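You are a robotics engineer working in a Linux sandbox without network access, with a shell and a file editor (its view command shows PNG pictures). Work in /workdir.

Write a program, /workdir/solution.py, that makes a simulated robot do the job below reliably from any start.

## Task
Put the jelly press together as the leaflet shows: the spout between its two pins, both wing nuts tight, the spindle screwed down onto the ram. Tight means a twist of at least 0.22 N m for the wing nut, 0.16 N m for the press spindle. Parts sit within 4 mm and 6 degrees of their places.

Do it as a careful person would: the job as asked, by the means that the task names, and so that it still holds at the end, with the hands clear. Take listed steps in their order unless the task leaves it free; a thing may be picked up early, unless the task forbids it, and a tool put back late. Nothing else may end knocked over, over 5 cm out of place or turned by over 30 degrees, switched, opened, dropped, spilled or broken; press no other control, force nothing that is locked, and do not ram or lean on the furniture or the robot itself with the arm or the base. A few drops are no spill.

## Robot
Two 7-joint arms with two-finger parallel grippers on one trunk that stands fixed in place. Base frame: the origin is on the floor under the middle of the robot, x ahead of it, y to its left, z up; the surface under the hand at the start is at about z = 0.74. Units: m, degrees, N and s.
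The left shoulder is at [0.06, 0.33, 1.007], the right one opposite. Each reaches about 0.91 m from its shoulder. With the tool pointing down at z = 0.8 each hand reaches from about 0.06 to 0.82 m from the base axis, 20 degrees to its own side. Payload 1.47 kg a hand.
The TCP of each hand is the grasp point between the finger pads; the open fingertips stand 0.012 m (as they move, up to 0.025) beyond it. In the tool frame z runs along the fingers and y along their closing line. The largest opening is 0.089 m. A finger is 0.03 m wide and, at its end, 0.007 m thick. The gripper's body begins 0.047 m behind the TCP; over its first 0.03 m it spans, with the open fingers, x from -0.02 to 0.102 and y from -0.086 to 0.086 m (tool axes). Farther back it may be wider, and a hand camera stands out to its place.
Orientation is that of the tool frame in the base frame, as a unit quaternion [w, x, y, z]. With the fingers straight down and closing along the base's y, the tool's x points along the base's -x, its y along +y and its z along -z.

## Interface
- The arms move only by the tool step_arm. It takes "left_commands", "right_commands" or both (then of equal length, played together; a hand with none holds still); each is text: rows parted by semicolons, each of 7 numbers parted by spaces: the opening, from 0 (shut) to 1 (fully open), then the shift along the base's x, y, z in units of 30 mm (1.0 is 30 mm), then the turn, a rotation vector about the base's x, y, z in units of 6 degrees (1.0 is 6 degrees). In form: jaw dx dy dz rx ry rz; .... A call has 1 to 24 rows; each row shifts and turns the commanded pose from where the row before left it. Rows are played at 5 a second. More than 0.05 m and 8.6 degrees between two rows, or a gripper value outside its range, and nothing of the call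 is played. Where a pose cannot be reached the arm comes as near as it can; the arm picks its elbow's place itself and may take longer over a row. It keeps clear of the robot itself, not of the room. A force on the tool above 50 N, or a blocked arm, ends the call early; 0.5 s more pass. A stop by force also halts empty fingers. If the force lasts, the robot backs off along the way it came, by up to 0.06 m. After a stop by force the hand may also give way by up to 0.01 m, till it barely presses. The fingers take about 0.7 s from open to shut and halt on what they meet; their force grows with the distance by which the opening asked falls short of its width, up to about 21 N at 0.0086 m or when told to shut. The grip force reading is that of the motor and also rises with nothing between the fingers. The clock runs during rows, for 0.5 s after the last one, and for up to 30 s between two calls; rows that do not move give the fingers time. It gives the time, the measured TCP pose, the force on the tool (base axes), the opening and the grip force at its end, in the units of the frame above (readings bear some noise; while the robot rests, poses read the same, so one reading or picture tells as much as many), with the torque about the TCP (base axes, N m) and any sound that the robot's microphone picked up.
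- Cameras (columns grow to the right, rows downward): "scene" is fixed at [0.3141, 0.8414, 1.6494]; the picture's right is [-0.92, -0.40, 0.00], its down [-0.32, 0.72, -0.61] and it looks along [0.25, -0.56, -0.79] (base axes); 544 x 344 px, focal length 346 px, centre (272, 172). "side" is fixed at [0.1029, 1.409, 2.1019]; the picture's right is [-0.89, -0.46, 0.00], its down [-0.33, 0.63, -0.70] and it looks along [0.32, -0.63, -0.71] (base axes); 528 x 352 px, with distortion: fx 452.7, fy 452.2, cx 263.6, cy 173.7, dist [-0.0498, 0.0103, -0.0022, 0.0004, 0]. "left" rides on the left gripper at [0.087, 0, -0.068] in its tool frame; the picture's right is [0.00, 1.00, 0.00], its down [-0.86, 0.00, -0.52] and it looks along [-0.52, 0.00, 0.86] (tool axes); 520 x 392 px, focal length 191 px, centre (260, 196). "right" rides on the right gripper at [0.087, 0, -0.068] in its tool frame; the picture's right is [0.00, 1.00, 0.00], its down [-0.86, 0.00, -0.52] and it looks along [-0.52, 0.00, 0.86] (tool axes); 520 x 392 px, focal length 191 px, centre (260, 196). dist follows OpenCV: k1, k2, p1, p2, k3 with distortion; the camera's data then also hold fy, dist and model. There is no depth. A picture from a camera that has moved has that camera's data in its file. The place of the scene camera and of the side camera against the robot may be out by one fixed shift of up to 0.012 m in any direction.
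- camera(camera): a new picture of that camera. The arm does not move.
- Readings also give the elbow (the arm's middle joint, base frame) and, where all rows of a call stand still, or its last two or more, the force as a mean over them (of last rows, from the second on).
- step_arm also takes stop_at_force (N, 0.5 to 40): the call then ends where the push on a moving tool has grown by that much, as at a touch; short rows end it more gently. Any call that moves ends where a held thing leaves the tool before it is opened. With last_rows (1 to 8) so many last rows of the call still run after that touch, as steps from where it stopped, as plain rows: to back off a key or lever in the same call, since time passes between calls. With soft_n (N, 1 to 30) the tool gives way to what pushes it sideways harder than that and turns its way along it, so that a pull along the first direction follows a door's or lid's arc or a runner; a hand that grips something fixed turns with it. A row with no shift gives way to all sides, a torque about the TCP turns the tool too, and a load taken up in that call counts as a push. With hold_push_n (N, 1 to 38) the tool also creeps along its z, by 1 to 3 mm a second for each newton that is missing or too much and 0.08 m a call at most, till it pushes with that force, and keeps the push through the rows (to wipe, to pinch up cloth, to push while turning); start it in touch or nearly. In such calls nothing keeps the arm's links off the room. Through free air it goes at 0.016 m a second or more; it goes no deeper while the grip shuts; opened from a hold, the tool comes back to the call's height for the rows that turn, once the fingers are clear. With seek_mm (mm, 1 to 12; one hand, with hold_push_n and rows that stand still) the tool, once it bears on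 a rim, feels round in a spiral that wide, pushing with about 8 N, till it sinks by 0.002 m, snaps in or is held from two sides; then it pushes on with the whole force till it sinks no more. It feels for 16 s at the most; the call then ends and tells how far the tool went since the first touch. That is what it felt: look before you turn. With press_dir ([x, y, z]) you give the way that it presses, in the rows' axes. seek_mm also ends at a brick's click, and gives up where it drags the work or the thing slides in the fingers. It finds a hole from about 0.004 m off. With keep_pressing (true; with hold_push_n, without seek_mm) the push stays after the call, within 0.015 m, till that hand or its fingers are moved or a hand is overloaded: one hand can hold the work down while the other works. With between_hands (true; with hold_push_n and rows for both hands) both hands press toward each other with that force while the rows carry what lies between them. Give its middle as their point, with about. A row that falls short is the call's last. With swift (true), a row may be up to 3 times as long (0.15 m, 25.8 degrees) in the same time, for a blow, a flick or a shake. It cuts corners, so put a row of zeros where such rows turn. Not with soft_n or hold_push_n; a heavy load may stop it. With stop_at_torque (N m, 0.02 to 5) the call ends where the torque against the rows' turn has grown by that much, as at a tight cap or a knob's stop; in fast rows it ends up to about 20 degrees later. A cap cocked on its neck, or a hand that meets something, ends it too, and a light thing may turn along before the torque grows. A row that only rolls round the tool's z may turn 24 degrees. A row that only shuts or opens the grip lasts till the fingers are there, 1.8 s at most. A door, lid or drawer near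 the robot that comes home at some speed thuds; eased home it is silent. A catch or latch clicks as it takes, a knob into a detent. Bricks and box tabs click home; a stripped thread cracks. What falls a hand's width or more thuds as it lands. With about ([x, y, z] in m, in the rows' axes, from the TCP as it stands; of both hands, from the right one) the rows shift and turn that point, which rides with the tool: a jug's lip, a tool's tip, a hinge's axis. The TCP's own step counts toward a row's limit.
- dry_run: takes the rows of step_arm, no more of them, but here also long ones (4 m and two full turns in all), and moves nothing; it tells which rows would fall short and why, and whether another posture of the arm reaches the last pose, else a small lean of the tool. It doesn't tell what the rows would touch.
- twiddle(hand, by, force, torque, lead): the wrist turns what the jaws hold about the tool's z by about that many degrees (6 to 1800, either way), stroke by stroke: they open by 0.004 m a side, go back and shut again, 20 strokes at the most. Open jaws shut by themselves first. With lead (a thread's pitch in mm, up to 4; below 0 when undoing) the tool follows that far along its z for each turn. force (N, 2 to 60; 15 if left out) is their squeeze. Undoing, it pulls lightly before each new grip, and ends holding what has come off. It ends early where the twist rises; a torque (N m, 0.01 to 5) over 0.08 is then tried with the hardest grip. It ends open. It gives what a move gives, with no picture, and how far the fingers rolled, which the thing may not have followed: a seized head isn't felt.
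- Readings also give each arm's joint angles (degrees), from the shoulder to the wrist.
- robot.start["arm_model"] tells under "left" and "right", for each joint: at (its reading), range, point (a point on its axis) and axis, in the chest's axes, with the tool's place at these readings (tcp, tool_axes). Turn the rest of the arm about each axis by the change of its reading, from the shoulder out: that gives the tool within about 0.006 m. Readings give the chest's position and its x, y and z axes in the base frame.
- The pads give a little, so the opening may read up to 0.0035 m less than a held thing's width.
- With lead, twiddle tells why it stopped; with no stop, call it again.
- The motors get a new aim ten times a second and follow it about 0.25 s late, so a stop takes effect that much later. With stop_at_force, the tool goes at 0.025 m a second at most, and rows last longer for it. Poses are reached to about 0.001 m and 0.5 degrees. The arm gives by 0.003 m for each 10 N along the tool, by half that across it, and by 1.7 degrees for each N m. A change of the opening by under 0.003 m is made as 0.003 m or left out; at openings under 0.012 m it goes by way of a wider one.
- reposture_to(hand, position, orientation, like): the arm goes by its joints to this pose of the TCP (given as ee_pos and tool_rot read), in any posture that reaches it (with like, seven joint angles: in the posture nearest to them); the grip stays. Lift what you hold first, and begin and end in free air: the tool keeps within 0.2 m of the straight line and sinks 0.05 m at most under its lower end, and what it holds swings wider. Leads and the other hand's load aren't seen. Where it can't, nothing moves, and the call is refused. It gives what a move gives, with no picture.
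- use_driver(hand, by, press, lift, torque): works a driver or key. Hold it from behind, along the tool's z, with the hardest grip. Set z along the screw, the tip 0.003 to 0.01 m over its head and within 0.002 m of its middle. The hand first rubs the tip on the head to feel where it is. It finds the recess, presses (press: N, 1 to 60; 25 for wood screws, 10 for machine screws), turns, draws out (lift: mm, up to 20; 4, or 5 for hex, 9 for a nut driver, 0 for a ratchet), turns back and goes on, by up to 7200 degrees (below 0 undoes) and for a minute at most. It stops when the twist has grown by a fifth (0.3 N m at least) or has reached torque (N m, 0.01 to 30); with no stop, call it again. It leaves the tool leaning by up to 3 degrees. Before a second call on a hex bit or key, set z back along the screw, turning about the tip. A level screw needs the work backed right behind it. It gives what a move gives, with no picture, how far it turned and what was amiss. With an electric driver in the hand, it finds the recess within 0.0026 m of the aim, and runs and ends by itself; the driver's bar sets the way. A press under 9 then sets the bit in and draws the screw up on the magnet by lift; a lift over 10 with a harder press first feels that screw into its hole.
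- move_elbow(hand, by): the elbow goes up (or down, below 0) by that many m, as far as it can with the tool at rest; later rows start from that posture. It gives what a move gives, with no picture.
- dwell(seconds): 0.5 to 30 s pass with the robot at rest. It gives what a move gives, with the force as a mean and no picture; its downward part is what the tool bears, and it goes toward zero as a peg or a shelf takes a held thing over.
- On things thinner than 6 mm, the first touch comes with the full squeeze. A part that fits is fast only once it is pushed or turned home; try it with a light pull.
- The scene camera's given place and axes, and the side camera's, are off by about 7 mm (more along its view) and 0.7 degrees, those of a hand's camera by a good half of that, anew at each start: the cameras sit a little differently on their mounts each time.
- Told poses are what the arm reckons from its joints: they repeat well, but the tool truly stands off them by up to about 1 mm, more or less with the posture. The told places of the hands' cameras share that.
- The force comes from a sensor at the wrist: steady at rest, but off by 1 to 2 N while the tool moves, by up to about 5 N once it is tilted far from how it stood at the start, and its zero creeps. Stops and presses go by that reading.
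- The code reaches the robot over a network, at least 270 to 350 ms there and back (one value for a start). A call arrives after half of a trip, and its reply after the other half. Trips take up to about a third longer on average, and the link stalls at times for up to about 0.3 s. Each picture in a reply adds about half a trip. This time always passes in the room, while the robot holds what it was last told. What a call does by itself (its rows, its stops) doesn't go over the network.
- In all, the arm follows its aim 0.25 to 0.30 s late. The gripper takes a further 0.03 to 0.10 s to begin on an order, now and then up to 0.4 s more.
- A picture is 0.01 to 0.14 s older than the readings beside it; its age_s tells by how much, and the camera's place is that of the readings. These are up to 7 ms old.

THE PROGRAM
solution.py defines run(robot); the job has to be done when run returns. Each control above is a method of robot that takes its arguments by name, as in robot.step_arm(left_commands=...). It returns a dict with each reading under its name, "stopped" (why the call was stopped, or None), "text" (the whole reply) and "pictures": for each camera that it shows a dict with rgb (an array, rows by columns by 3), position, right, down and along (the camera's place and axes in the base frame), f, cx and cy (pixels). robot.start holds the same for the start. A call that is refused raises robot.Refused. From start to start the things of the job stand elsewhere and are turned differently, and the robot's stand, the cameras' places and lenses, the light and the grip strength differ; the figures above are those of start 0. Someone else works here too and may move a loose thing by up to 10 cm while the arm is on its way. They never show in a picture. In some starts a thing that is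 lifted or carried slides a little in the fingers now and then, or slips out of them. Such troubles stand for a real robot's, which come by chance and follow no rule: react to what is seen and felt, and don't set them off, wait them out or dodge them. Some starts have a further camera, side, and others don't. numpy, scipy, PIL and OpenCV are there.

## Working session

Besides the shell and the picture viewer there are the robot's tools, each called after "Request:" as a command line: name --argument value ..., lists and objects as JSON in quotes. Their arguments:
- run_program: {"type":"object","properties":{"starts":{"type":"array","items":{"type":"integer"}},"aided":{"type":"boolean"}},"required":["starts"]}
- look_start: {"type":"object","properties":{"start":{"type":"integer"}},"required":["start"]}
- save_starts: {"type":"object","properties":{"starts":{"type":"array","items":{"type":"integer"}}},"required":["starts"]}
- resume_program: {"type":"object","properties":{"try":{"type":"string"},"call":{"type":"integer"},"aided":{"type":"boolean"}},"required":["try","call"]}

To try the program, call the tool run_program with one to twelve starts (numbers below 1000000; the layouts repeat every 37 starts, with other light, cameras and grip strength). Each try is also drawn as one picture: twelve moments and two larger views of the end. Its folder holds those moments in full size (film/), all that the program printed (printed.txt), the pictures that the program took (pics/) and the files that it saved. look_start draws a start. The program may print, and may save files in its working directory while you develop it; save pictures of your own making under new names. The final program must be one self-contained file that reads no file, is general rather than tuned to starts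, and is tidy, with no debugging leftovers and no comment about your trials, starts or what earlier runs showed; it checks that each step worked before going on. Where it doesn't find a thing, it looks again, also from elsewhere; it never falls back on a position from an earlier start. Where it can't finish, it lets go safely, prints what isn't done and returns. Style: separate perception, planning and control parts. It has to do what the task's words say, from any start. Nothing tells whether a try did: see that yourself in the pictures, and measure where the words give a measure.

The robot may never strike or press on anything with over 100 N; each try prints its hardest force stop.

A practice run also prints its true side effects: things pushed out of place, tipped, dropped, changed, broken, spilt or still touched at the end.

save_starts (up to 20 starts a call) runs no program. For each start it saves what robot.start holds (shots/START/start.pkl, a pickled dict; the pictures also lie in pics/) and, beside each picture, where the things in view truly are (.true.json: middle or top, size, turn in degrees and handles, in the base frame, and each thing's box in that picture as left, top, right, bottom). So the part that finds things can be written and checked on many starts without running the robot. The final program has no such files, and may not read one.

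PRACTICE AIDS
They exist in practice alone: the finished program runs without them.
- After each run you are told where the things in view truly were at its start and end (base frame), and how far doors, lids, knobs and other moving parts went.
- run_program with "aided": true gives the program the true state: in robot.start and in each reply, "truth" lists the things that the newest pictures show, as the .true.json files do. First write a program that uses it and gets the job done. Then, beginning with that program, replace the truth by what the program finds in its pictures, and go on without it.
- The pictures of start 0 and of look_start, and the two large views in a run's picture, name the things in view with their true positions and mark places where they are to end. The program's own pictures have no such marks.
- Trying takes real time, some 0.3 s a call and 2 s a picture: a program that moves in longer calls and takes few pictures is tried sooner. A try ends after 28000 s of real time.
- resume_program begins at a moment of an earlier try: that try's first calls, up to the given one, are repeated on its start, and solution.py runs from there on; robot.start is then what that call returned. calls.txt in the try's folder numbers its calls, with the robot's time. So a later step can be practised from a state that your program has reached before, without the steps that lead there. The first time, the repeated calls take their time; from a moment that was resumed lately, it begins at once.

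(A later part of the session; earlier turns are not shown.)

```bash
cd /workdir && cat src/j_job.py src/e_world.py
```

```text
# =============================================================================================
# The job
# =============================================================================================

ORDER = ("stand", "pan", "ring", "stave", "hoop", "ram", "yoke", "washer", "nut", "spindle")
PATIENCE = 14             # moves and setbacks allowed for getting one part in


class Job(Hands):
    """Works through the leaflet, part by part."""

    def work(self, start):
        """Do the job, and tell what is left undone."""
        try:
            self.begin(start)
            self.assemble()
        except Exception as trouble:          # whatever it is, the hands must still let go
            print("Stopped:", trouble)
            note("TROUBLE", trouble, __import__("traceback").format_exc())
        self.clear_away()
        return self.undone()

    def undone(self):
        return [kind for kind in ORDER if len(self.world.fitted(kind)) < KINDS[kind].count]

    def begin(self, start):
        views = [View(start["pictures"][hand], arm.lens, arm.opening)
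                 for hand, arm in self.arms.items()]
        for arm in self.arms.values():
            arm.move(raised(arm.tool, max(SURVEY_HEIGHT - arm.tool[2, 3], 0)))
        self.world.chart(self.survey(views), [arm.lens for arm in self.arms.values()])

    def assemble(self):
        tries, most, doubted = 0, 0, []
        while self.undone() or doubted:
            count = sum(thing.fitted for thing in self.world.things)
            tries, most = (tries + 1) * (count <= most), max(count, most)
            checkpoint(self, self.undone()[:1])
            if tries > PATIENCE:
                raise Trouble("the next part can't be got into its place")
            try:
                self.recover(doubted)
                for kind in self.undone()[:1]:
                    self.advance(kind)
            except Setback as setback:
                print("Setback:", setback)
                note("LOST", setback)
                doubted += setback.things

    def clear_away(self):
        for arm in self.arms.values():
            self.put_back(arm)
        for arm in self.arms.values():
            with contextlib.suppress(Setback):
                self.park(arm)

    def advance(self, kind):
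        """Make one move that brings a part of a kind into its place, or nearer to it."""
        for hoop in self.world.loose("hoop"):
            if self.world.at_basket(hoop) and not seat_under(self.world, hoop):
                return self.free(hoop)
        if not (self.world.loose(kind) or self.seek(kind) or self.seek(kind, leniency=0.8)):
            raise Trouble(f"the {kind} is not to be found")
        for thing in self.world.loose(kind):
            seat = seat_under(self.world, thing)
            if seat:
                return self.make_fast(thing, seat)
        plan = self.plan(kind)
        if not plan:
            self.planner.failed.clear()
            raise Setback(f"there is no way to move the {kind}", *self.world.loose(kind))
        return self.transfer(*plan)

    def free(self, hoop):
        """Lay a caught hoop aside, or else a stave, so that the fingers get at the hoop."""
        (ring,), (stand,) = self.world.every("ring"), self.world.every("stand")
        staves = [stave for stave in self.world.every("stave") if seat_under(self.world, stave)]
        staves.sort(key=lambda stave: 0.15 * abs(carry(inverse(stand.pose), stave.middle)[0])
                    - carry(inverse(hoop.pose), stave.middle)[2])
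        for thing, chain in itertools.product([hoop] + staves, self.chains.values()):
            fitted, thing.fitted = thing.fitted, False
            plan = self.plan_relay(thing, 48 * DEG, chain)
            if plan:
                return self.transfer(*plan)
            thing.fitted = fitted
        raise Trouble("the hoop is caught on the staves")

    def transfer(self, take, seat):
        """Move a part, and see how it has come to rest."""
        thing, tumbled = take.thing, lying(take.thing)
        if thing.kind == "yoke" and seat.base:
            views = [self.look_round(top, 0.05, 3, [take.hand]) for top in self.world.studs()]
            self.world.sight_studs(sum(views, []), 5 * MM)
        self.planner.failed.append((thing.pose @ take.grip.closing, take.grip.width))
        arm = self.take(take)
        self.put(arm, seat)
        self.planner.failed.pop()
        if seat.twist:
            off = np.clip(origin(thing.pose) - origin(seat.pose), -2 * MM, 2 * MM) * (1, 1, 0)
            thing.pose = place(*origin(seat.pose) + off, yaw_of(thing.pose))
        elif seat.base:
            thing.pose = seat.pose
            confirmed = self.world.confirm(thing, arm.look(), LOOSE * 0.2, 0.35)
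            note("SEATED", thing.kind, confirmed, carry(inverse(seat.pose), origin(thing.pose)) / MM, turn_vector(inverse(seat.pose) @ thing.pose) / DEG)
            if not (confirmed and seat_under(self.world, thing)):
                raise Setback(f"the {thing.kind} does not look seated", thing)
        else:
            note("RELAY to", origin(seat.pose), tilt_of(seat.pose) / DEG)
            thing.pose = set_down(thing)
            if tumbled:
                self.seek(thing.kind, thing)

    def make_fast(self, thing, seat):
        """Finish a part that sits in its seat."""
        x, y, z = origin(thing.pose)
        thing.pose = place(x, y, z if seat.twist else seat.pose[2, 3], yaw_of(thing.pose))
        if seat.twist:
            self.tighten(thing, seat)
        elif thing.kind in ("stave", "washer"):
            thing.pose = seat.pose
        elif thing.kind == "pan":
            face_spout(thing, self.look_round((x, y, z), 0.2, 3), self.world.besides(thing))
            if not seat_under(self.world, thing):
                raise Setback("the spout is not between its pins", thing)
        elif thing.kind == "stand" and not any(
                self.world.face_stand(thing, self.look_round((x, y, z), height, count))
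                for height, count in ((0.24, 3), (0.2, 4))):
            raise Setback("the stand's pins are not to be made out", thing)
        thing.fitted = True
        self.planner.failed.clear()

    def plan(self, kind):
        """The next move for a part of a kind; or None."""
        loose, goal = self.world.loose(kind), origin(self.planner.next_seat(kind)[0].pose)
        chains = sorted(self.chains.values(), key=lambda chain: norm(chain.shoulder - goal))
        for most_lean in np.radians([58] if kind == "spindle" else [3, 22, 37]):
            plan = self.choose(self.planner.direct(loose, most_lean))
            for chain, thing in itertools.product(chains, loose):
                plan = plan or self.plan_relay(thing, most_lean, chain)
            if plan:
                return plan
        detours = (self.choose(self.planner.detours(thing)) for thing in loose if lying(thing))
        return next(filter(None, detours), None)

    def plan_relay(self, thing, most_lean, chain):
        """A move to a place on the table from which the part is sure to go on; or None."""
        pose, shunned = thing.pose, []
        for _ in range(4):
            plan = self.choose(self.planner.relays(thing, most_lean, chain, shunned))
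            if not plan:
                return None
            thing.pose = set_down(thing.moved(plan[1].pose))
            onward, thing.pose = self.choose(self.planner.direct([thing], most_lean)), pose
            if onward:
                return plan
            shunned.append(plan[1].pose)
        return None

    def recover(self, doubted):
        """Free the hands, and work off a list of things whose places are in doubt."""
        for arm in self.arms.values():
            doubted.insert(0, arm.held)
            self.put_back(arm)
        while doubted:
            thing = doubted.pop(0)
            if thing not in self.world.things:
                continue
            if thing.kind == "hoop" and self.world.at_basket(thing) and self.world.refit_hoop(
                    thing, self.look_round(thing.middle, 0.1, 4)):
                continue
            if not thing.fitted:
                thing.pose = raised(thing.pose, -max(hovering(thing, self.world.things), 0))
            self.seek(thing.kind, thing)

    def seek(self, kind, doubted=None, leniency=1.0):
        """Look for a part that is missing or in doubt; tell whether it was found."""
        doubted = [doubted] if doubted else []
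        known = len(self.world.every(kind)) - len(doubted)
        points = [thing.middle for thing in doubted] or self.world.homes(kind)
        for views, region, close in self.lookouts(kind, points):
            self.world.take_stock(views, region, [kind] * close, doubted)
            if close and leniency < 1:
                self.world.find([kind], views, region, leniency=leniency)
            if len(self.world.every(kind)) > known:
                return True
        return False

    def lookouts(self, kind, points):
        """Pictures, their region and whether they are close-ups: near points, then all over."""
        def close_up(point):
            views = self.look_round(point, 0.09 if kind in SMALL else 0.13, 4)
            return views, grown(point[:2], 0.14), True

        def overviews():
            for x, y, _ in points:
                yield self.look_round((x, y, TABLE), 0.24, 3), grown((x, y), 0.22)
            views = self.tour((hand, parking(chain)) for hand, chain in self.chains.items())
            yield self.survey(views), grown(self.world.outline, 0.02)

        if kind in SMALL:
            yield from map(close_up, points)
        for views, region in overviews():
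            yield views, region, False
            glimpses = search(kind, views, self.world.known(kind), region, 3)
            yield from (close_up(thing.middle) for thing, value in glimpses[:4]
                        if kind in SMALL or value > 0.5 * KINDS[kind].least)


def run(robot):
    undone = Job(robot).work(robot.start)
    print("Not done: " + ", ".join(undone) if undone else "The press is put together.")


# =============================================================================================
# Perception: what is believed about the room
# =============================================================================================

LARGE = ("stand", "yoke", "ring", "rack", "board", "hoop", "pan")
SMALL = ("washer", "nut")
HOMES = {"washer": (0.026, 0, 0.016), "nut": (-0.09, 0, 0.01)}      # in the frame of the board


class World:
    """The table and the things on it."""

    def __init__(self):
        self.things, self.outline = [], None

    def every(self, kind):
        return [thing for thing in self.things if thing.kind == kind]

    def loose(self, kind):
        return [thing for thing in self.every(kind) if not thing.fitted]

    def fitted(self, kind):
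        return [thing for thing in self.every(kind) if thing.fitted]

    def besides(self, *things):
        return [thing for thing in self.things if thing not in things]

    def missing(self, kind):
        return KINDS[kind].count - len(self.every(kind))

    def known(self, kind):
        """The things that are surely no part of a kind."""
        return [thing for thing in self.things if thing.kind != "clutter"
                or (kind in SMALL and thing.shape.high[2] > TABLE + 0.05)]

    def homes(self, kind):
        """Where the board keeps the parts of a kind."""
        return [carry(board.pose, HOMES[kind]) for board in self.every("board") if kind in HOMES]

    def chart(self, views, lenses):
        """Find the table and the things in a first survey, and calibrate the lenses on them."""
        region = grown(self.outline, 0.02)
        for lens in lenses:
            aim_lens([view for view in views if view.lens is lens])
        self.find(LARGE, views, region, leniency=0.7)
        fit(self.things, [FLAT] * len(self.things), views, (), (4, 3, 3, 2, 2, 1.4), lenses)
        self.things = [thing for thing in self.things
                       if polish(thing, views, self.things) > KINDS[thing.kind].least]
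        for kinds in (LARGE, ("stave", "ram", "spindle")):
            self.find(kinds, views, region)
            fit(self.things, [freedom(thing) for thing in self.things], views, (),
                (2, 2, 1.4, 1.4, 1, 1), lenses)
        self.things += find_clutter(views, self.things, self.outline)
        for board in self.every("board"):
            self.find(("washer",), views, grown(board.cloud[:, :2], 0.01))

    def find(self, kinds, views, region, hints=(), leniency=1.0):
        """Search a region for the missing things of some kinds, for as long as more are found."""
        for kind in kinds:
            while self.missing(kind):
                poses = [hint.pose for hint in hints if hint.kind == kind]
                found = search(kind, views, self.known(kind), region, self.missing(kind), poses,
                               kind not in LARGE or bool(poses))
                note("found", kind, [(round(v, 2), t.middle.round(3), round(tilt_of(t.pose) / DEG)) for t, v in found[:self.missing(kind) + 1]])
                found = [thing for thing, value in found if value > leniency * KINDS[kind].least]
                if not found:
                    break
                self.things += found[:self.missing(kind)]

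    def take_stock(self, views, region, kinds, doubted=()):
        """From new pictures, forget what has left a region and look there for what is missing."""
        kinds = [kind for kind in KINDS if kind in kinds or kind not in SMALL]
        gone = [thing for thing in doubted if not thing.fitted]
        self.things = self.besides(*gone)
        if len(gone) < len(doubted):
            self.refit_press(views)
        for thing in list(self.things):
            if not thing.fitted and depth_inside(region, thing.middle) > 0 and (
                    thing.shape.radius < 0.1 if thing.kind == "clutter"
                    else thing.kind in kinds and not self.still_there(thing, views)):
                note("gone", thing.kind, thing.middle)
                self.things.remove(thing)
                gone.append(thing)
        self.find(kinds, views, region, gone)
        self.things += find_clutter(views, self.things, self.outline, region)

    def still_there(self, thing, views):
        """Refit a loose thing to new pictures; deny it only if they show its place without it."""
        views, others = best_views(views, thing.middle, 6), self.besides(thing)
        trial = thing.moved(thing.pose)
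        value = polish(trial, views, others)
        note("   recheck", thing.kind, round(merit(thing, views, others), 2), round(value, 2), (trial.middle - thing.middle) / MM)
        if value < 0.8 * KINDS[thing.kind].least:
            return not self.in_sight(thing, views)
        if value > merit(thing, views, others) + 0.03:
            thing.pose = trial.pose
        return True

    def refit_press(self, views):
        """Refit the stand, with all that is fitted on it, to new pictures."""
        (stand,) = self.every("stand")
        views, others = best_views(views, stand.middle, 6), self.besides(stand)
        starts = [stand.moved(shift(*step) @ stand.pose) for step in [0 * Z, *circle(0.012, 6)]]
        trial, value = best_fit(starts, views, others, FLAT)
        note("   press", round(merit(stand, views, others), 2), round(value, 2), (trial.middle - stand.middle) / MM)
        if value > merit(stand, views, others) + 0.04:
            self.move_press(trial.pose @ inverse(stand.pose))

    def face_stand(self, stand, views):
        """Turn the stand the way round that its pins show; tell whether they show it clearly."""
        self.refit_press(views)
        ways = [stand.moved(stand.pose @ turn(Z * angle)) for angle in (0, np.pi)]
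        marks = [pin_marks(way, views, self.besides(stand)) for way in ways]
        note("PINS", np.array(marks))
        stand.pose = ways[np.argmax(marks)].pose
        return np.ptp(marks) > 0.15

    def at_basket(self, thing):
        """Whether a thing is in line with the fitted ring."""
        return any(norm((thing.middle - ring.middle)[:2]) < 0.03 for ring in self.fitted("ring"))

    def refit_hoop(self, hoop, views):
        """Refit the hoop round the staves, which hide much of it; tell whether it is there."""
        (ring,), others = self.every("ring"), self.besides(hoop)
        tilts = [0 * Z] + [tilt * DEG * heading(k * NINTH) for tilt in (7, 15) for k in range(9)]
        rivals = [hoop.moved(raised(ring.pose, height) @ turn(tilt))
                  for height in np.arange(25.5, 100, 8) * MM for tilt in tilts]
        rivals.sort(key=lambda rival: merit(rival, views, others))
        best, value = best_fit(rivals[-8:], views, others, LOOSE / 2)
        note("   hoop", value, carry(inverse(ring.pose), origin(best.pose)) / MM, tilt_of(best.pose) / DEG)
        hoop.pose = best.pose
        return value > 0.5 * KINDS["hoop"].least

    def move_press(self, motion):
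        for thing in self.things:
            if thing.fitted or thing.kind == "stand":
                thing.pose = motion @ thing.pose

    def in_sight(self, thing, views):
        """Whether the pictures would show enough of a thing to tell that it is there."""
        return exposure(thing, views, self.things) > 0.55

    def refit(self, thing, view, spread, starts):
        """The best fit to one picture that is found from some poses, and its merit."""
        others, fits = self.besides(thing), []
        widest = np.clip(3 * MM * view.focal / norm(view.eye - thing.middle), 2.5, 6)
        for start in starts:
            trial, value = thing.moved(start), -1
            for _ in range(4):
                rival = trial.moved(trial.pose)
                fit([rival], [spread], [view], others, [*np.geomspace(widest, 1, 6), 1])
                gain = merit(rival, [view], others) - value
                if gain < 0.02:
                    break
                trial, value = rival, value + gain
            fits.append((trial.pose, value))
        return max(fits, key=lambda pair: pair[1])

    def confirm(self, thing, view, spread=FLAT + UPWARD, leniency=0.6):
        """Refit a thing to a new picture, if that bears it out; far only on clear evidence."""
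        others = self.besides(thing)
        steady = thing.moved(thing.pose)
        fit([steady], [spread * 0.025], [view], others, (1.4, 1.4, 1, 1))
        pose, value = steady.pose, merit(steady, [view], others)
        far, more = self.refit(thing, view, spread, [thing.pose])
        note("confirm", thing.kind, round(value, 2), (steady.middle - thing.middle) / MM, round(more, 2), (thing.moved(far).middle - thing.middle) / MM, turn_vector(far @ inverse(thing.pose)) / DEG)
        if more > value + 0.04:
            pose, value = far, more
        if value < leniency * KINDS[thing.kind].least:
            return not self.in_sight(thing, [view])
        thing.pose = pose
        return True

    def studs(self):
        (stand,) = self.every("stand")
        return carry(stand.pose, [X * POST, -X * POST]) * (1, 1, 0) + (TABLE + STUD_TOP) * Z

    def sight_studs(self, views, reach):
        """Refit the press by the tops of its studs, as far as close pictures show them."""
        pairs = []
        for top in self.studs():
            spots = [find_disc(view, top, 3 * MM, reach) for view in views
                     if norm(view.eye - top) < 0.2
                     and view.shows(top + circle(3.5 * MM), self.things).all()]
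            if spots:
                note("stud", *[((spot - top) / MM)[:2].round(1) for spot in spots])
                pairs.append((top, np.median(spots, 0)))
        if pairs:
            believed, seen = (place(*tops.mean(0), azimuth(tops[0] - tops[-1]))
                              for tops in np.swapaxes(pairs, 0, 1))
            self.move_press(seen @ inverse(believed))

    def check_in_hand(self, thing, view):
        """Refit a held thing; far only if the picture clearly shows that it has slid."""
        others, play = self.besides(thing), play_in_hand(thing, view.tool)

        def support(trial):
            return edge_support(trial, [view], others)[0]

        def swung(start, way, amounts):
            return [start.moved(twisted(start.pose, amount * way, start.middle)) for amount in amounts]

        skews = np.arange(-9, 10) if thing.kind == "hoop" else [0]
        sags = np.arange(-3 if thing.kind == "spindle" else -1, 3.1, 0.5)
        skewed = max(swung(thing, play[:, 5], skews), key=support)
        trials = [trial for dropped in swung(skewed, -play[:, 0], np.arange(-2, 15, 1.5))
                  for trial in swung(dropped, play[:, 1], sags if norm(play[3:, 1]) > 0.5 * DEG else [0])]
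        steady, trials = thing.moved(thing.pose), sorted(trials, key=support)[-3:]
        fit([steady], [play * 0.3], [view], others, (2, 1.4, 1, 1))
        for trial in trials:
            fit([trial], [play], [view], others, (4, 2.8, 2, 1.4, 1, 1))
        slid = max(trials, key=support)
        best = slid if support(slid) > support(steady) + 0.04 else steady
        note("inhand", thing.kind, round(support(steady), 2), round(support(slid), 2), ((best.middle - thing.middle) @ view.tool[:3, :3] / MM).round(1), (turn_vector(best.pose @ inverse(thing.pose)) @ view.tool[:3, :3] / DEG).round(1), "MOVED" * int(apart(best.pose, thing.pose)[0] > 1.5 * MM))
        thing.pose = best.pose
```

```bash
cd /workdir && cat hx.sh; cat exp_hoop.py; cat src/b_parts.py; cat build.sh devtail.py
```

```text
#!/bin/bash
# hx.sh along lateral tip down yaw
cat > /workdir/solution.py <<P
import numpy as np
def run(robot):
    a,b,t,d,y=$1,$2,$3,$4,${5:-0}
    ac=np.array([-0.927,-0.374,0]); lat=np.cross([0,0,1],ac)
    rv=lat*t+[0,0,y]; sh=ac*a+lat*b+np.cross(np.radians(lat*t),[0,0,31.])-[0,0,d]+np.cross(np.radians([0,0,y]),-62.2*ac)
    def row(j,s,r): return "%f %f %f %f %f %f %f"%(j,*(s/30),*(r/6))
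    z=np.zeros(3)
    r=robot.step_arm(left_commands=";".join([row(0,sh/2,rv/2)]*2+[row(0,z,z)]*4)); print(r["left_ee_pos"],r["left_contact_force"])
    robot.step_arm(left_commands=";".join([row(0.157,z,z)]*3))
    robot.step_arm(left_commands=";".join([row(0.157,np.array([0,0,10.]),z)]*3))
P
def experiment(robot):
    job = restore(robot, RUN, CALL)
    real = job.advance
    def adv(kind):
        if kind == "ram": raise Trouble("enough")
        return real(kind)
    job.advance = adv
    job.clear_away = lambda: None
    resumed(job)
RUN, CALL = "042_start358", 425


# Part models. Each has its origin in the middle of its foot, and z up as it is assembled.

POST = 112 * MM           # from the stand's middle to each post, along its x
PLATE = 32 * MM           # height of the stand's plate
POST_TOP = 160 * MM       # height of the shoulders that bear the yoke
STUD_TOP = 190 * MM
SOCKET = 56 * MM          # from the ring's middle to each socket's middle
NINTH = 40 * DEG
PINS = [(side * x, y) for x, y in ((24.2, -95.4), (62.5, 74)) for side in (1, -1)]    # in mm


def bored(inner, outer, low, high, at=(0, 0), sides=12):
    return wall(polygon(inner, sides) + at, polygon(outer, sides) + at, low, high)


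def stand_solids():
    ear = [(x, y * side) for x, y in ((90, 24), (122, 24), (132, 20), (136, 10))
           for side in (1, -1)]
    half = [prism(ear, 20, 32), lathe((7.5, 32), (7.5, 160), at=(112, 0), sides=16),
            lathe((4, 160), (4, 185), (3, 190), at=(112, 0), sides=12)]
    pins = [lathe((3, 32), (3, 38.5), (1.2, 43), at=at, sides=10) for at in PINS]
    return [lathe((104, 20), (104, 32), sides=40)] + pins + repeated(half, 2)


def pan_solids():
    def arc(radius):
        gap = np.arcsin(15.7 / radius)
        return radius * np.array([heading(a)[:2] for a in np.linspace(gap, 2 * np.pi - gap, 35)])

    spout = [np.vstack([box((86.6, 92), ys, (4, 19.6)), box((122,), ys, (4, 8))])
             for ys in ((15.7, 18.8), (-15.7, -18.8))]
    floor = [prism(arc(92.1), 0, 4), box((80, 122), (-18.8, 18.8), (0, 4))]
    boss = np.vstack([prism(polygon(43.3, 9), 4, 9), prism(polygon(40.3, 9), 12, 12)])
    return wall(arc(88), arc(92.1), 4, 19.4)[1:] + spout + floor + [boss]


def ring_solids():
    slope = np.tan(NINTH / 2)

    def band(inner, outer, height):
        return prism([(r, r * slope * side) for r in (inner, outer) for side in (1, -1)], 0, height)

    webs = [prism([(r, side * y) for r in (49.8, 62.2) for y in (15.75, r * slope)], 4, 18)
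            for side in (1, -1)]
    return repeated([band(44, 49.8, 18), band(49.8, 62.2, 4), band(62.2, 68, 18)] + webs, 9)


def stave_solids():
    return [box((-15.3, 15.3), (-5.9, 5.9), (0, 77.3)),
            np.vstack([box((-13.5, 13.5), (-3, 3), (77.3, 93)),
                       box((-11.8, 11.8), (-1.3, 1.3), (95.4,))])]


def yoke_solids():
    def edge(*xs):
        return [(x, np.interp(x, (20, 128), (17.4, 10.7))) for x in xs]

    def across(*xs):
        return prism([(x, y * side) for x, y in edge(*xs) for side in (1, -1)], 0, 16)

    half = [across(8, 20, 106), across(118, 127.5), box((-8, 8), (8, 17.4), (0, 16))]
    half += [prism([(x, y * side) for x, w in edge(106, 118) for y in (6, w)], 0, 16)
             for side in (1, -1)]
    return repeated(half + bored(4.9, 8.6, 0, 16, (112, 0)), 2) + bored(6, 13.3, 0, 22, sides=16)


def nut_solids():
    rings = ((3.7, 0), (3.7, 12.2), (9, 0), (7.2, 12.2))
    hub = [MM * np.array([(*polygon(r, 12)[j], z) for r, z in rings for j in (i - 1, i)])
           for i in range(12)]
    wing = [(r, y, z) for r, z in ((6.4, 2.2), (20.6, 9.2), (22.5, 20.8), (14.2, 22.2), (6, 11))
            for y in (-1.7, 1.7)]
    return hub + repeated([MM * np.array(wing)], 2)


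def spindle_solids():
    lobe = [(0, 0), (18.3, -10.6), (25.9, -3.1), (25.9, 3.1), (18.3, 10.6)]
    return [lathe((5.8, 0), (5.8, 60), sides=12)] + repeated([prism(lobe, 60, 74.6)], 6)


def rack_solids():
    xs = (-70, -57, -43, -7, 7, 43, 57, 70)
    ys = (-75, -62.6, -29.4, -16.6, 16.6, 29.4, 62.6, 75)
    bars = [box(xs[i:i + 2], (-75, 75), (0, 22)) for i in (0, 2, 4, 6)]
    webs = [box(xs[i:i + 2], ys[j:j + 2], (0, 22)) for i in (1, 3, 5) for j in (0, 2, 4, 6)]
    return bars + webs + [box((-69, 69), (-74, 74), (0, 8))]


def board_solids():
    block = [box((70, 88.5), (-25, 25), (8, 35)), box((101.5, 120), (-25, 25), (8, 35)),
             box((88.5, 101.5), (6.5, 25), (8, 35)), box((88.5, 101.5), (-25, -6.5), (8, 35)),
             box((88.5, 101.5), (-6.5, 6.5), (8, 11))]
    return block + [box((-125, 125), (-35.8, 35.8), (0, 8)), box((-4.7, 59.7), (-3.7, 3.7), (8, 16))]


SHAPES = {
    "stand": Shape(stand_solids()),
    "pan": Shape(pan_solids()),
    "ring": Shape(ring_solids(), 3 * MM),
    "stave": Shape(stave_solids(), 2.5 * MM),
    "hoop": Shape(wall(polygon(60, 9), polygon(64.3, 9), 0, 15.8), 3 * MM),
    "ram": Shape([lathe((47.5, 0), (47.5, 15.2), sides=32), lathe((15.6, 15.2), (15.6, 95.8))]),
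    "yoke": Shape(yoke_solids(), 3 * MM),
    "washer": Shape(bored(4, 10.9, 0, 3.6, sides=16), 1.5 * MM),
    "nut": Shape(nut_solids(), 1.5 * MM),
    "spindle": Shape(spindle_solids(), 2.5 * MM),
    "rack": Shape(rack_solids()),
    "board": Shape(board_solids()),
}

# The gripper, in the tool frame.

WIDEST = 0.089
DOWN = np.diag([-1.0, 1.0, -1.0, 1.0])


def finger_length(opening):
    """How far the fingertips stand beyond the TCP."""
    return np.sqrt(0.055 ** 2 - (opening / 2 - 0.009) ** 2) - 0.0299


@lru_cache(maxsize=None)
def gripper_shape(millimetres):
    def link(half_width, corners):
        return np.roll(prism(corners, -half_width, half_width), 1, axis=1)

    pad, tip = millimetres / 2, finger_length(millimetres * MM) / MM
    sine, cosine = (pad - 9) / 55, (tip + 29.9) / 55
    knuckle = np.array([(0, 8), (44, 26.5), (50, 25), (57, 9), (55, -6), (0, -8)])
    root = np.array([(4, -38), (13, -38), (19, -43), (33, -60), (30, -68), (4, -66)])
    finger = [box((-15, 15), (pad, pad + 7), (tip - 8, tip)),
              box((-15, 15), (pad, pad + 12.5), (tip - 46, tip - 7)), link(14, root + (pad, tip)),
              link(14, [(pad + 3, tip - 46), (12, -76), (40, -85), (pad + 30, tip - 68)]),
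              link(10, knuckle @ [(sine, cosine), (cosine, -sine)] + (35, -92))]
    body = [np.vstack([box((-22, 27), (-52, 52), (-46,)), box((-26, 32), (-54, 54), (-66,))]),
            np.vstack([box((-26, 32), (-54, 54), (-66,)), box((-38, 38), (-54, 54), (-150,))]),
            lathe((41, -250), (41, -150), sides=12), box((-59, -30), (-17, 17), (-124, -79)),
            box((72, 110), (-16, 16), (-101, -63)),
            np.vstack([box((30, 40), (-9, 9), (-135, -105)), box((80,), (-9, 9), (-100, -75))])]
    return Shape(finger + [s * (1, -1, 1) for s in finger] + body)


def gripper(opening):
    return gripper_shape(round(opening / MM))


def open_fingertips():
    """The ends of the open fingers, as closely as they show in a picture."""
    pad, tip = WIDEST / 2 / MM + 0.3, finger_length(WIDEST) / MM
    finger = np.vstack([box((-14.7, 14.7), (pad, pad + thickness), (tip - back,))
                        for back, thickness in ((1.3, 7), (40, 9.2))])
    return Shape([finger, finger * (1, -1, 1)], 2 * MM)


def tool_pose(point, yaw, lean=np.zeros(3)):
    """A tool that points down with its camera facing yaw, then leans by a rotation vector."""
    return shift(*point) @ turn(lean) @ turn(Z * yaw) @ DOWN


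def yaw_and_lean(tool):
    axis = np.cross(-Z, tool[:3, 2])
    lean = unit(axis) * np.arctan2(norm(axis), -tool[2, 2])
    return azimuth(-(turn(-lean) @ tool)[:3, 0]), lean


def lean_of(tools):
    return np.arccos(np.clip(-tools[..., 2, 2], -1, 1))
#!/bin/bash
# build.sh [run call] ; EXP=file adds an experiment
cd /workdir; cat src/*.py devtail.py > solution.py
if [ -n "$1" ]; then echo "RESUME=('$1',$2)" >> solution.py; else echo "RESUME=None" >> solution.py; fi
[ -n "$EXP" ] && cat $EXP >> solution.py
python -m pyflakes solution.py 2>/dev/null | grep -v "redefinition\|imported but" | head; python -m py_compile solution.py


import os, pickle, time
np.set_printoptions(precision=3, suppress=True, linewidth=200)
_log = open("log.txt", "w"); _calls = [0]; _t0 = time.process_time()
def note(*a):
    _log.write("[%d %.0fs] " % (_calls[0], time.process_time() - _t0) + " ".join("%.3f" % x if isinstance(x, float) else str(x) for x in a).replace("np.float64", "").replace("array", "") + "\n"); _log.flush()

class Spy:
    def __init__(self, robot, start=None): self._r = robot; self.start = start or robot.start; self.Refused = robot.Refused
    def __getattr__(self, n):
        f = getattr(self._r, n)
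        def g(**k):
            flush(); _calls[0] += 1
            try: r = f(**k)
            except Exception as e:
                note("   !", n, repr(e)[:300]); _calls[0] -= 1; raise
            if n != "camera":
                h = k.get("hand") or ("left" if "left_commands" in k else "right")
                o = {a: b for a, b in k.items() if "commands" not in a and a != "hand"}
                rows = np.array([x.split() for x in k.get(h + "_commands", "0 0 0 0 0 0 0").split(";")], float)
                extra = [l for l in r["text"].split("\n") if "sound" in l.lower() or n != "step_arm" and ":" not in l]
                note("   .", h[0], n if n != "step_arm" else "%dx%s" % (len(rows), (rows.sum(0)[1:] * [30, 30, 30, 6, 6, 6]).round(1)), o or "", "p", (np.array(r[h + "_ee_pos"]) * 1e3).round(1), "F", r[h + "_contact_force"], "T", r[h + "_ft_torque"], "w%.1f g%.0f" % (r[h + "_grip_width"] * 1e3, r[h + "_grasp_force"]), r["stopped"] or "", extra or "")
                self.last = {a: b for a, b in r.items() if a != "pictures"}; self.last_call = _calls[0]
            if n == "camera": self.truth = r.get("truth")
            return r
        return g

def checkpoint(job, label):
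    spy = job.arms["left"].robot
    st = dict(start={**{k: v for k, v in spy.start.items() if k != "pictures"}, **spy.last}, outline=job.world.outline, parked=set(job.parked),
              things=[(t.kind, t.pose, t.fitted, t.shape.solids if t.kind == "clutter" else None) for t in job.world.things],
              arms={h: (a.lens.error, a.jaw) for h, a in job.arms.items()}, bias={h: a.bias for h, a in job.arms.items()},
              held={h: (job.world.things.index(a.held), a.load.pose) for h, a in job.arms.items() if a.held})
    pickle.dump(st, open("ck_%d.pkl" % _calls[0], "wb")); note("CHECKPOINT", label)

def restore(robot, run, call):
    st = pickle.load(open("/workdir/runs/%s/ck_%d.pkl" % (run, call), "rb")); _calls[0] = call
    spy = Spy(robot, st["start"]); spy.last = st["start"]
    job = Job(spy); job.world.outline = st["outline"]; job.parked = st["parked"]
    for k, p, f, s in st["things"]:
        t = Thing(k, p, Shape(s, 6 * MM) if s else None); t.fitted = f; job.world.things.append(t)
    for h, (e, j) in st["arms"].items(): job.arms[h].lens.error, job.arms[h].jaw = e, j
    for h, b in st.get("bias", {}).items(): job.arms[h].bias = b; job.arms[h].read(st["start"])
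    for h, (i, p) in st.get("held", {}).items(): a = job.arms[h]; a.held = job.world.things[i]; a.load = Load(a.held.shape, p)
    return job

_look = Arm.look
_pending = []
def flush():
    for n, d, w in _pending:
        d["after"] = [(t.kind, t.pose) for t in w.things if t.kind != "clutter"]; pickle.dump(d, open("v_%d.pkl" % n, "wb"))
    _pending.clear()
def look(self):
    v = _look(self); w = self.dev_world
    tr = getattr(self.robot, "truth", None)
    if tr and self.held:
        t = self.held; tr = tr["things"] if isinstance(tr, dict) else tr
        c = [x for x in tr if t.kind in x["name"].split()[-1]]
        if c:
            x = min(c, key=lambda x: norm(np.array(x["centre"]) - t.middle))
            note("      truth-belief(tool axes)", t.kind, ((np.array(x["centre"]) - t.middle) @ self.tool[:3, :3] / MM).round(1), "tilt", x["tilt"], round(tilt_of(t.pose) / DEG, 1))
    _pending.append((_calls[0], dict(hand=self.hand, opening=self.opening, lens=self.lens.error, told=v.told, focal=v.focal, centre=v.centre, png=cv2.imencode('.png', (v.rgb[..., ::-1] * 255).round().astype(np.uint8))[1],
                     things=[(t.kind, t.pose) for t in w.things if t.kind != "clutter"]), w))
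    return v
Arm.look = look
_init = Job.__init__
def init(self, robot):
    _init(self, robot)
    for a in self.arms.values(): a.dev_world = self.world
Job.__init__ = init
def resumed(job):
    job.begin = lambda start: None
    print("undone:", job.work(None))
_run = run
def run(robot):
    try:
        import warnings; warnings.simplefilter("ignore")
        if "experiment" in globals(): return experiment(robot)
        if RESUME: return resumed(restore(robot, *RESUME))
        _run(Spy(robot))
    finally: flush()
```

```bash
cd /workdir && ./hx.sh 0 0 5.6 0
```

```text
(no output)
```

Request:
resume_program --try "042_start358" --call 445

```text
start 358: the program ran to its end; ended at 1059 s after 3 calls; force stops 0; side effects: none; picture: runs/055_start358/film.png
truly, at the start (base frame, m): jelly press stand middle [0.583, 0.192, 0.835], turned -89.0 degrees; juice pan middle [0.444, 0.543, 0.75], turned 67.0 degrees; socket ring middle [0.689, 0.44, 0.749], turned -77.0 degrees; oak stave middle [0.339, 0.085, 0.787], turned -55.0 degrees; oak stave middle [0.427, 0.037, 0.787], turned -19.0 degrees; oak stave middle [0.427, -0.304, 0.787], turned -121.0 degrees; oak stave middle [0.326, -0.06, 0.787], turned 127.0 degrees; oak stave middle [0.444, 0.154, 0.787], turned 82.0 degrees; oak stave middle [0.516, -0.084, 0.787], turned -108.0 degrees; oak stave middle [0.385, -0.096, 0.795], turned -90.0 degrees; oak stave middle [0.726, -0.105, 0.787], turned -113.0 degrees; oak stave middle [0.353, -0.303, 0.787], turned -164.0 degrees; basket hoop middle [0.612, -0.069, 0.748], turned -93.0 degrees; wooden ram middle [0.763, 0.619, 0.788], turned 122.0 degrees; press yoke middle [0.39, 0.191, 0.751], turned -92.0 degrees; thick washer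 middle [0.501, -0.2, 0.758], turned -90.0 degrees
truly, at the end (base frame, m): jelly press stand middle [0.583, 0.192, 0.835], turned -89.0 degrees; juice pan middle [0.569, 0.191, 0.782], turned -89.0 degrees; socket ring middle [0.586, 0.191, 0.785], turned -89.0 degrees; oak stave middle [0.61, 0.24, 0.828], turned -29.0 degrees; oak stave middle [0.573, 0.246, 0.827], turned -169.0 degrees; oak stave middle [0.527, 0.189, 0.828], turned 91.0 degrees; oak stave middle [0.54, 0.226, 0.827], turned 51.0 degrees; oak stave middle [0.575, 0.136, 0.827], turned -9.0 degrees; oak stave middle [0.613, 0.143, 0.827], turned -149.0 degrees; oak stave middle [0.542, 0.154, 0.827], turned -49.0 degrees; oak stave middle [0.636, 0.211, 0.828], turned 112.0 degrees; oak stave middle [0.637, 0.173, 0.827], turned 72.0 degrees; basket hoop middle [0.585, 0.189, 0.865], turned -128.0 degrees; wooden ram middle [0.763, 0.619, 0.788], turned 122.0 degrees; press yoke middle [0.39, 0.191, 0.751], turned -92.0 degrees; thick washer middle [0.501, -0.2, 0.758], turned -90.0 degrees
[0.638, 0.212, 0.9014] [0.4, 0.3, -1.1]
```

```bash
cd /workdir && ./hx.sh 0.5 0 5.6 0
```

```text
(no output)
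```

Request:
resume_program --try "042_start358" --call 445

```text
start 358: the program ran to its end; ended at 1059 s after 3 calls; force stops 0; side effects: none; picture: runs/056_start358/film.png
truly, at the start (base frame, m): jelly press stand middle [0.583, 0.192, 0.835], turned -89.0 degrees; juice pan middle [0.444, 0.543, 0.75], turned 67.0 degrees; socket ring middle [0.689, 0.44, 0.749], turned -77.0 degrees; oak stave middle [0.339, 0.085, 0.787], turned -55.0 degrees; oak stave middle [0.427, 0.037, 0.787], turned -19.0 degrees; oak stave middle [0.427, -0.304, 0.787], turned -121.0 degrees; oak stave middle [0.326, -0.06, 0.787], turned 127.0 degrees; oak stave middle [0.444, 0.154, 0.787], turned 82.0 degrees; oak stave middle [0.516, -0.084, 0.787], turned -108.0 degrees; oak stave middle [0.385, -0.096, 0.795], turned -90.0 degrees; oak stave middle [0.726, -0.105, 0.787], turned -113.0 degrees; oak stave middle [0.353, -0.303, 0.787], turned -164.0 degrees; basket hoop middle [0.612, -0.069, 0.748], turned -93.0 degrees; wooden ram middle [0.763, 0.619, 0.788], turned 122.0 degrees; press yoke middle [0.39, 0.191, 0.751], turned -92.0 degrees; thick washer middle [0.501, -0.2, 0.758], turned -90.0 degrees
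truly, at the end (base frame, m): jelly press stand middle [0.583, 0.192, 0.835], turned -89.0 degrees; juice pan middle [0.569, 0.191, 0.782], turned -89.0 degrees; socket ring middle [0.586, 0.191, 0.785], turned -89.0 degrees; oak stave middle [0.61, 0.24, 0.828], turned -29.0 degrees; oak stave middle [0.573, 0.246, 0.827], turned -169.0 degrees; oak stave middle [0.528, 0.189, 0.827], turned 91.0 degrees; oak stave middle [0.54, 0.226, 0.827], turned 51.0 degrees; oak stave middle [0.575, 0.136, 0.827], turned -9.0 degrees; oak stave middle [0.613, 0.143, 0.827], turned -149.0 degrees; oak stave middle [0.542, 0.154, 0.827], turned -49.0 degrees; oak stave middle [0.636, 0.211, 0.827], turned 112.0 degrees; oak stave middle [0.637, 0.173, 0.827], turned 72.0 degrees; basket hoop middle [0.585, 0.189, 0.865], turned -128.0 degrees; wooden ram middle [0.763, 0.619, 0.788], turned 122.0 degrees; press yoke middle [0.39, 0.191, 0.751], turned -92.0 degrees; thick washer middle [0.501, -0.2, 0.758], turned -90.0 degrees
[0.638, 0.212, 0.9014] [0.4, 0.2, -1.1]
```

```bash
cd /workdir && ./hx.sh -0.6 0 5.6 0
```

```text
(no output)
```

Request:
resume_program --try "042_start358" --call 445

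```text
start 358: the program ran to its end; ended at 1059 s after 3 calls; force stops 0; side effects: none; picture: runs/057_start358/film.png
truly, at the start (base frame, m): jelly press stand middle [0.583, 0.192, 0.835], turned -89.0 degrees; juice pan middle [0.444, 0.543, 0.75], turned 67.0 degrees; socket ring middle [0.689, 0.44, 0.749], turned -77.0 degrees; oak stave middle [0.339, 0.085, 0.787], turned -55.0 degrees; oak stave middle [0.427, 0.037, 0.787], turned -19.0 degrees; oak stave middle [0.427, -0.304, 0.787], turned -121.0 degrees; oak stave middle [0.326, -0.06, 0.787], turned 127.0 degrees; oak stave middle [0.444, 0.154, 0.787], turned 82.0 degrees; oak stave middle [0.516, -0.084, 0.787], turned -108.0 degrees; oak stave middle [0.385, -0.096, 0.795], turned -90.0 degrees; oak stave middle [0.726, -0.105, 0.787], turned -113.0 degrees; oak stave middle [0.353, -0.303, 0.787], turned -164.0 degrees; basket hoop middle [0.612, -0.069, 0.748], turned -93.0 degrees; wooden ram middle [0.763, 0.619, 0.788], turned 122.0 degrees; press yoke middle [0.39, 0.191, 0.751], turned -92.0 degrees; thick washer middle [0.501, -0.2, 0.758], turned -90.0 degrees
truly, at the end (base frame, m): jelly press stand middle [0.583, 0.192, 0.835], turned -89.0 degrees; juice pan middle [0.569, 0.191, 0.782], turned -89.0 degrees; socket ring middle [0.586, 0.191, 0.785], turned -89.0 degrees; oak stave middle [0.611, 0.24, 0.827], turned -29.0 degrees; oak stave middle [0.573, 0.246, 0.827], turned -169.0 degrees; oak stave middle [0.528, 0.189, 0.827], turned 92.0 degrees; oak stave middle [0.54, 0.226, 0.827], turned 51.0 degrees; oak stave middle [0.575, 0.136, 0.827], turned -9.0 degrees; oak stave middle [0.613, 0.143, 0.827], turned -149.0 degrees; oak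 stave middle [0.542, 0.154, 0.827], turned -49.0 degrees; oak stave middle [0.636, 0.211, 0.827], turned 112.0 degrees; oak stave middle [0.637, 0.173, 0.827], turned 72.0 degrees; basket hoop middle [0.586, 0.189, 0.865], turned -128.0 degrees; wooden ram middle [0.763, 0.619, 0.788], turned 122.0 degrees; press yoke middle [0.39, 0.191, 0.751], turned -92.0 degrees; thick washer middle [0.501, -0.2, 0.758], turned -90.0 degrees
[0.6388, 0.2125, 0.9015] [0.2, 0.3, -1.4]
```

```bash
cd /workdir && ./hx.sh 0 0 0 0
```

```text
(no output)
```

Request:
resume_program --try "042_start358" --call 445

```text
start 358: the program ran to its end; ended at 1059 s after 3 calls; force stops 0; side effects: none; picture: runs/058_start358/film.png
truly, at the start (base frame, m): jelly press stand middle [0.583, 0.192, 0.835], turned -89.0 degrees; juice pan middle [0.444, 0.543, 0.75], turned 67.0 degrees; socket ring middle [0.689, 0.44, 0.749], turned -77.0 degrees; oak stave middle [0.339, 0.085, 0.787], turned -55.0 degrees; oak stave middle [0.427, 0.037, 0.787], turned -19.0 degrees; oak stave middle [0.427, -0.304, 0.787], turned -121.0 degrees; oak stave middle [0.326, -0.06, 0.787], turned 127.0 degrees; oak stave middle [0.444, 0.154, 0.787], turned 82.0 degrees; oak stave middle [0.516, -0.084, 0.787], turned -108.0 degrees; oak stave middle [0.385, -0.096, 0.795], turned -90.0 degrees; oak stave middle [0.726, -0.105, 0.787], turned -113.0 degrees; oak stave middle [0.353, -0.303, 0.787], turned -164.0 degrees; basket hoop middle [0.612, -0.069, 0.748], turned -93.0 degrees; wooden ram middle [0.763, 0.619, 0.788], turned 122.0 degrees; press yoke middle [0.39, 0.191, 0.751], turned -92.0 degrees; thick washer middle [0.501, -0.2, 0.758], turned -90.0 degrees
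truly, at the end (base frame, m): jelly press stand middle [0.583, 0.192, 0.835], turned -89.0 degrees; juice pan middle [0.569, 0.191, 0.782], turned -89.0 degrees; socket ring middle [0.586, 0.191, 0.785], turned -89.0 degrees; oak stave middle [0.611, 0.24, 0.827], turned -29.0 degrees; oak stave middle [0.573, 0.246, 0.828], turned -169.0 degrees; oak stave middle [0.528, 0.189, 0.827], turned 91.0 degrees; oak stave middle [0.54, 0.226, 0.827], turned 51.0 degrees; oak stave middle [0.575, 0.136, 0.827], turned -9.0 degrees; oak stave middle [0.613, 0.143, 0.827], turned -149.0 degrees; oak stave middle [0.541, 0.154, 0.827], turned -48.0 degrees; oak stave middle [0.636, 0.211, 0.827], turned 112.0 degrees; oak stave middle [0.637, 0.173, 0.827], turned 72.0 degrees; basket hoop middle [0.586, 0.189, 0.865], turned -129.0 degrees; wooden ram middle [0.763, 0.619, 0.788], turned 122.0 degrees; press yoke middle [0.39, 0.191, 0.751], turned -92.0 degrees; thick washer middle [0.501, -0.2, 0.758], turned -90.0 degrees
[0.6411, 0.2139, 0.9017] [0.6, 0.4, -1.4]
```

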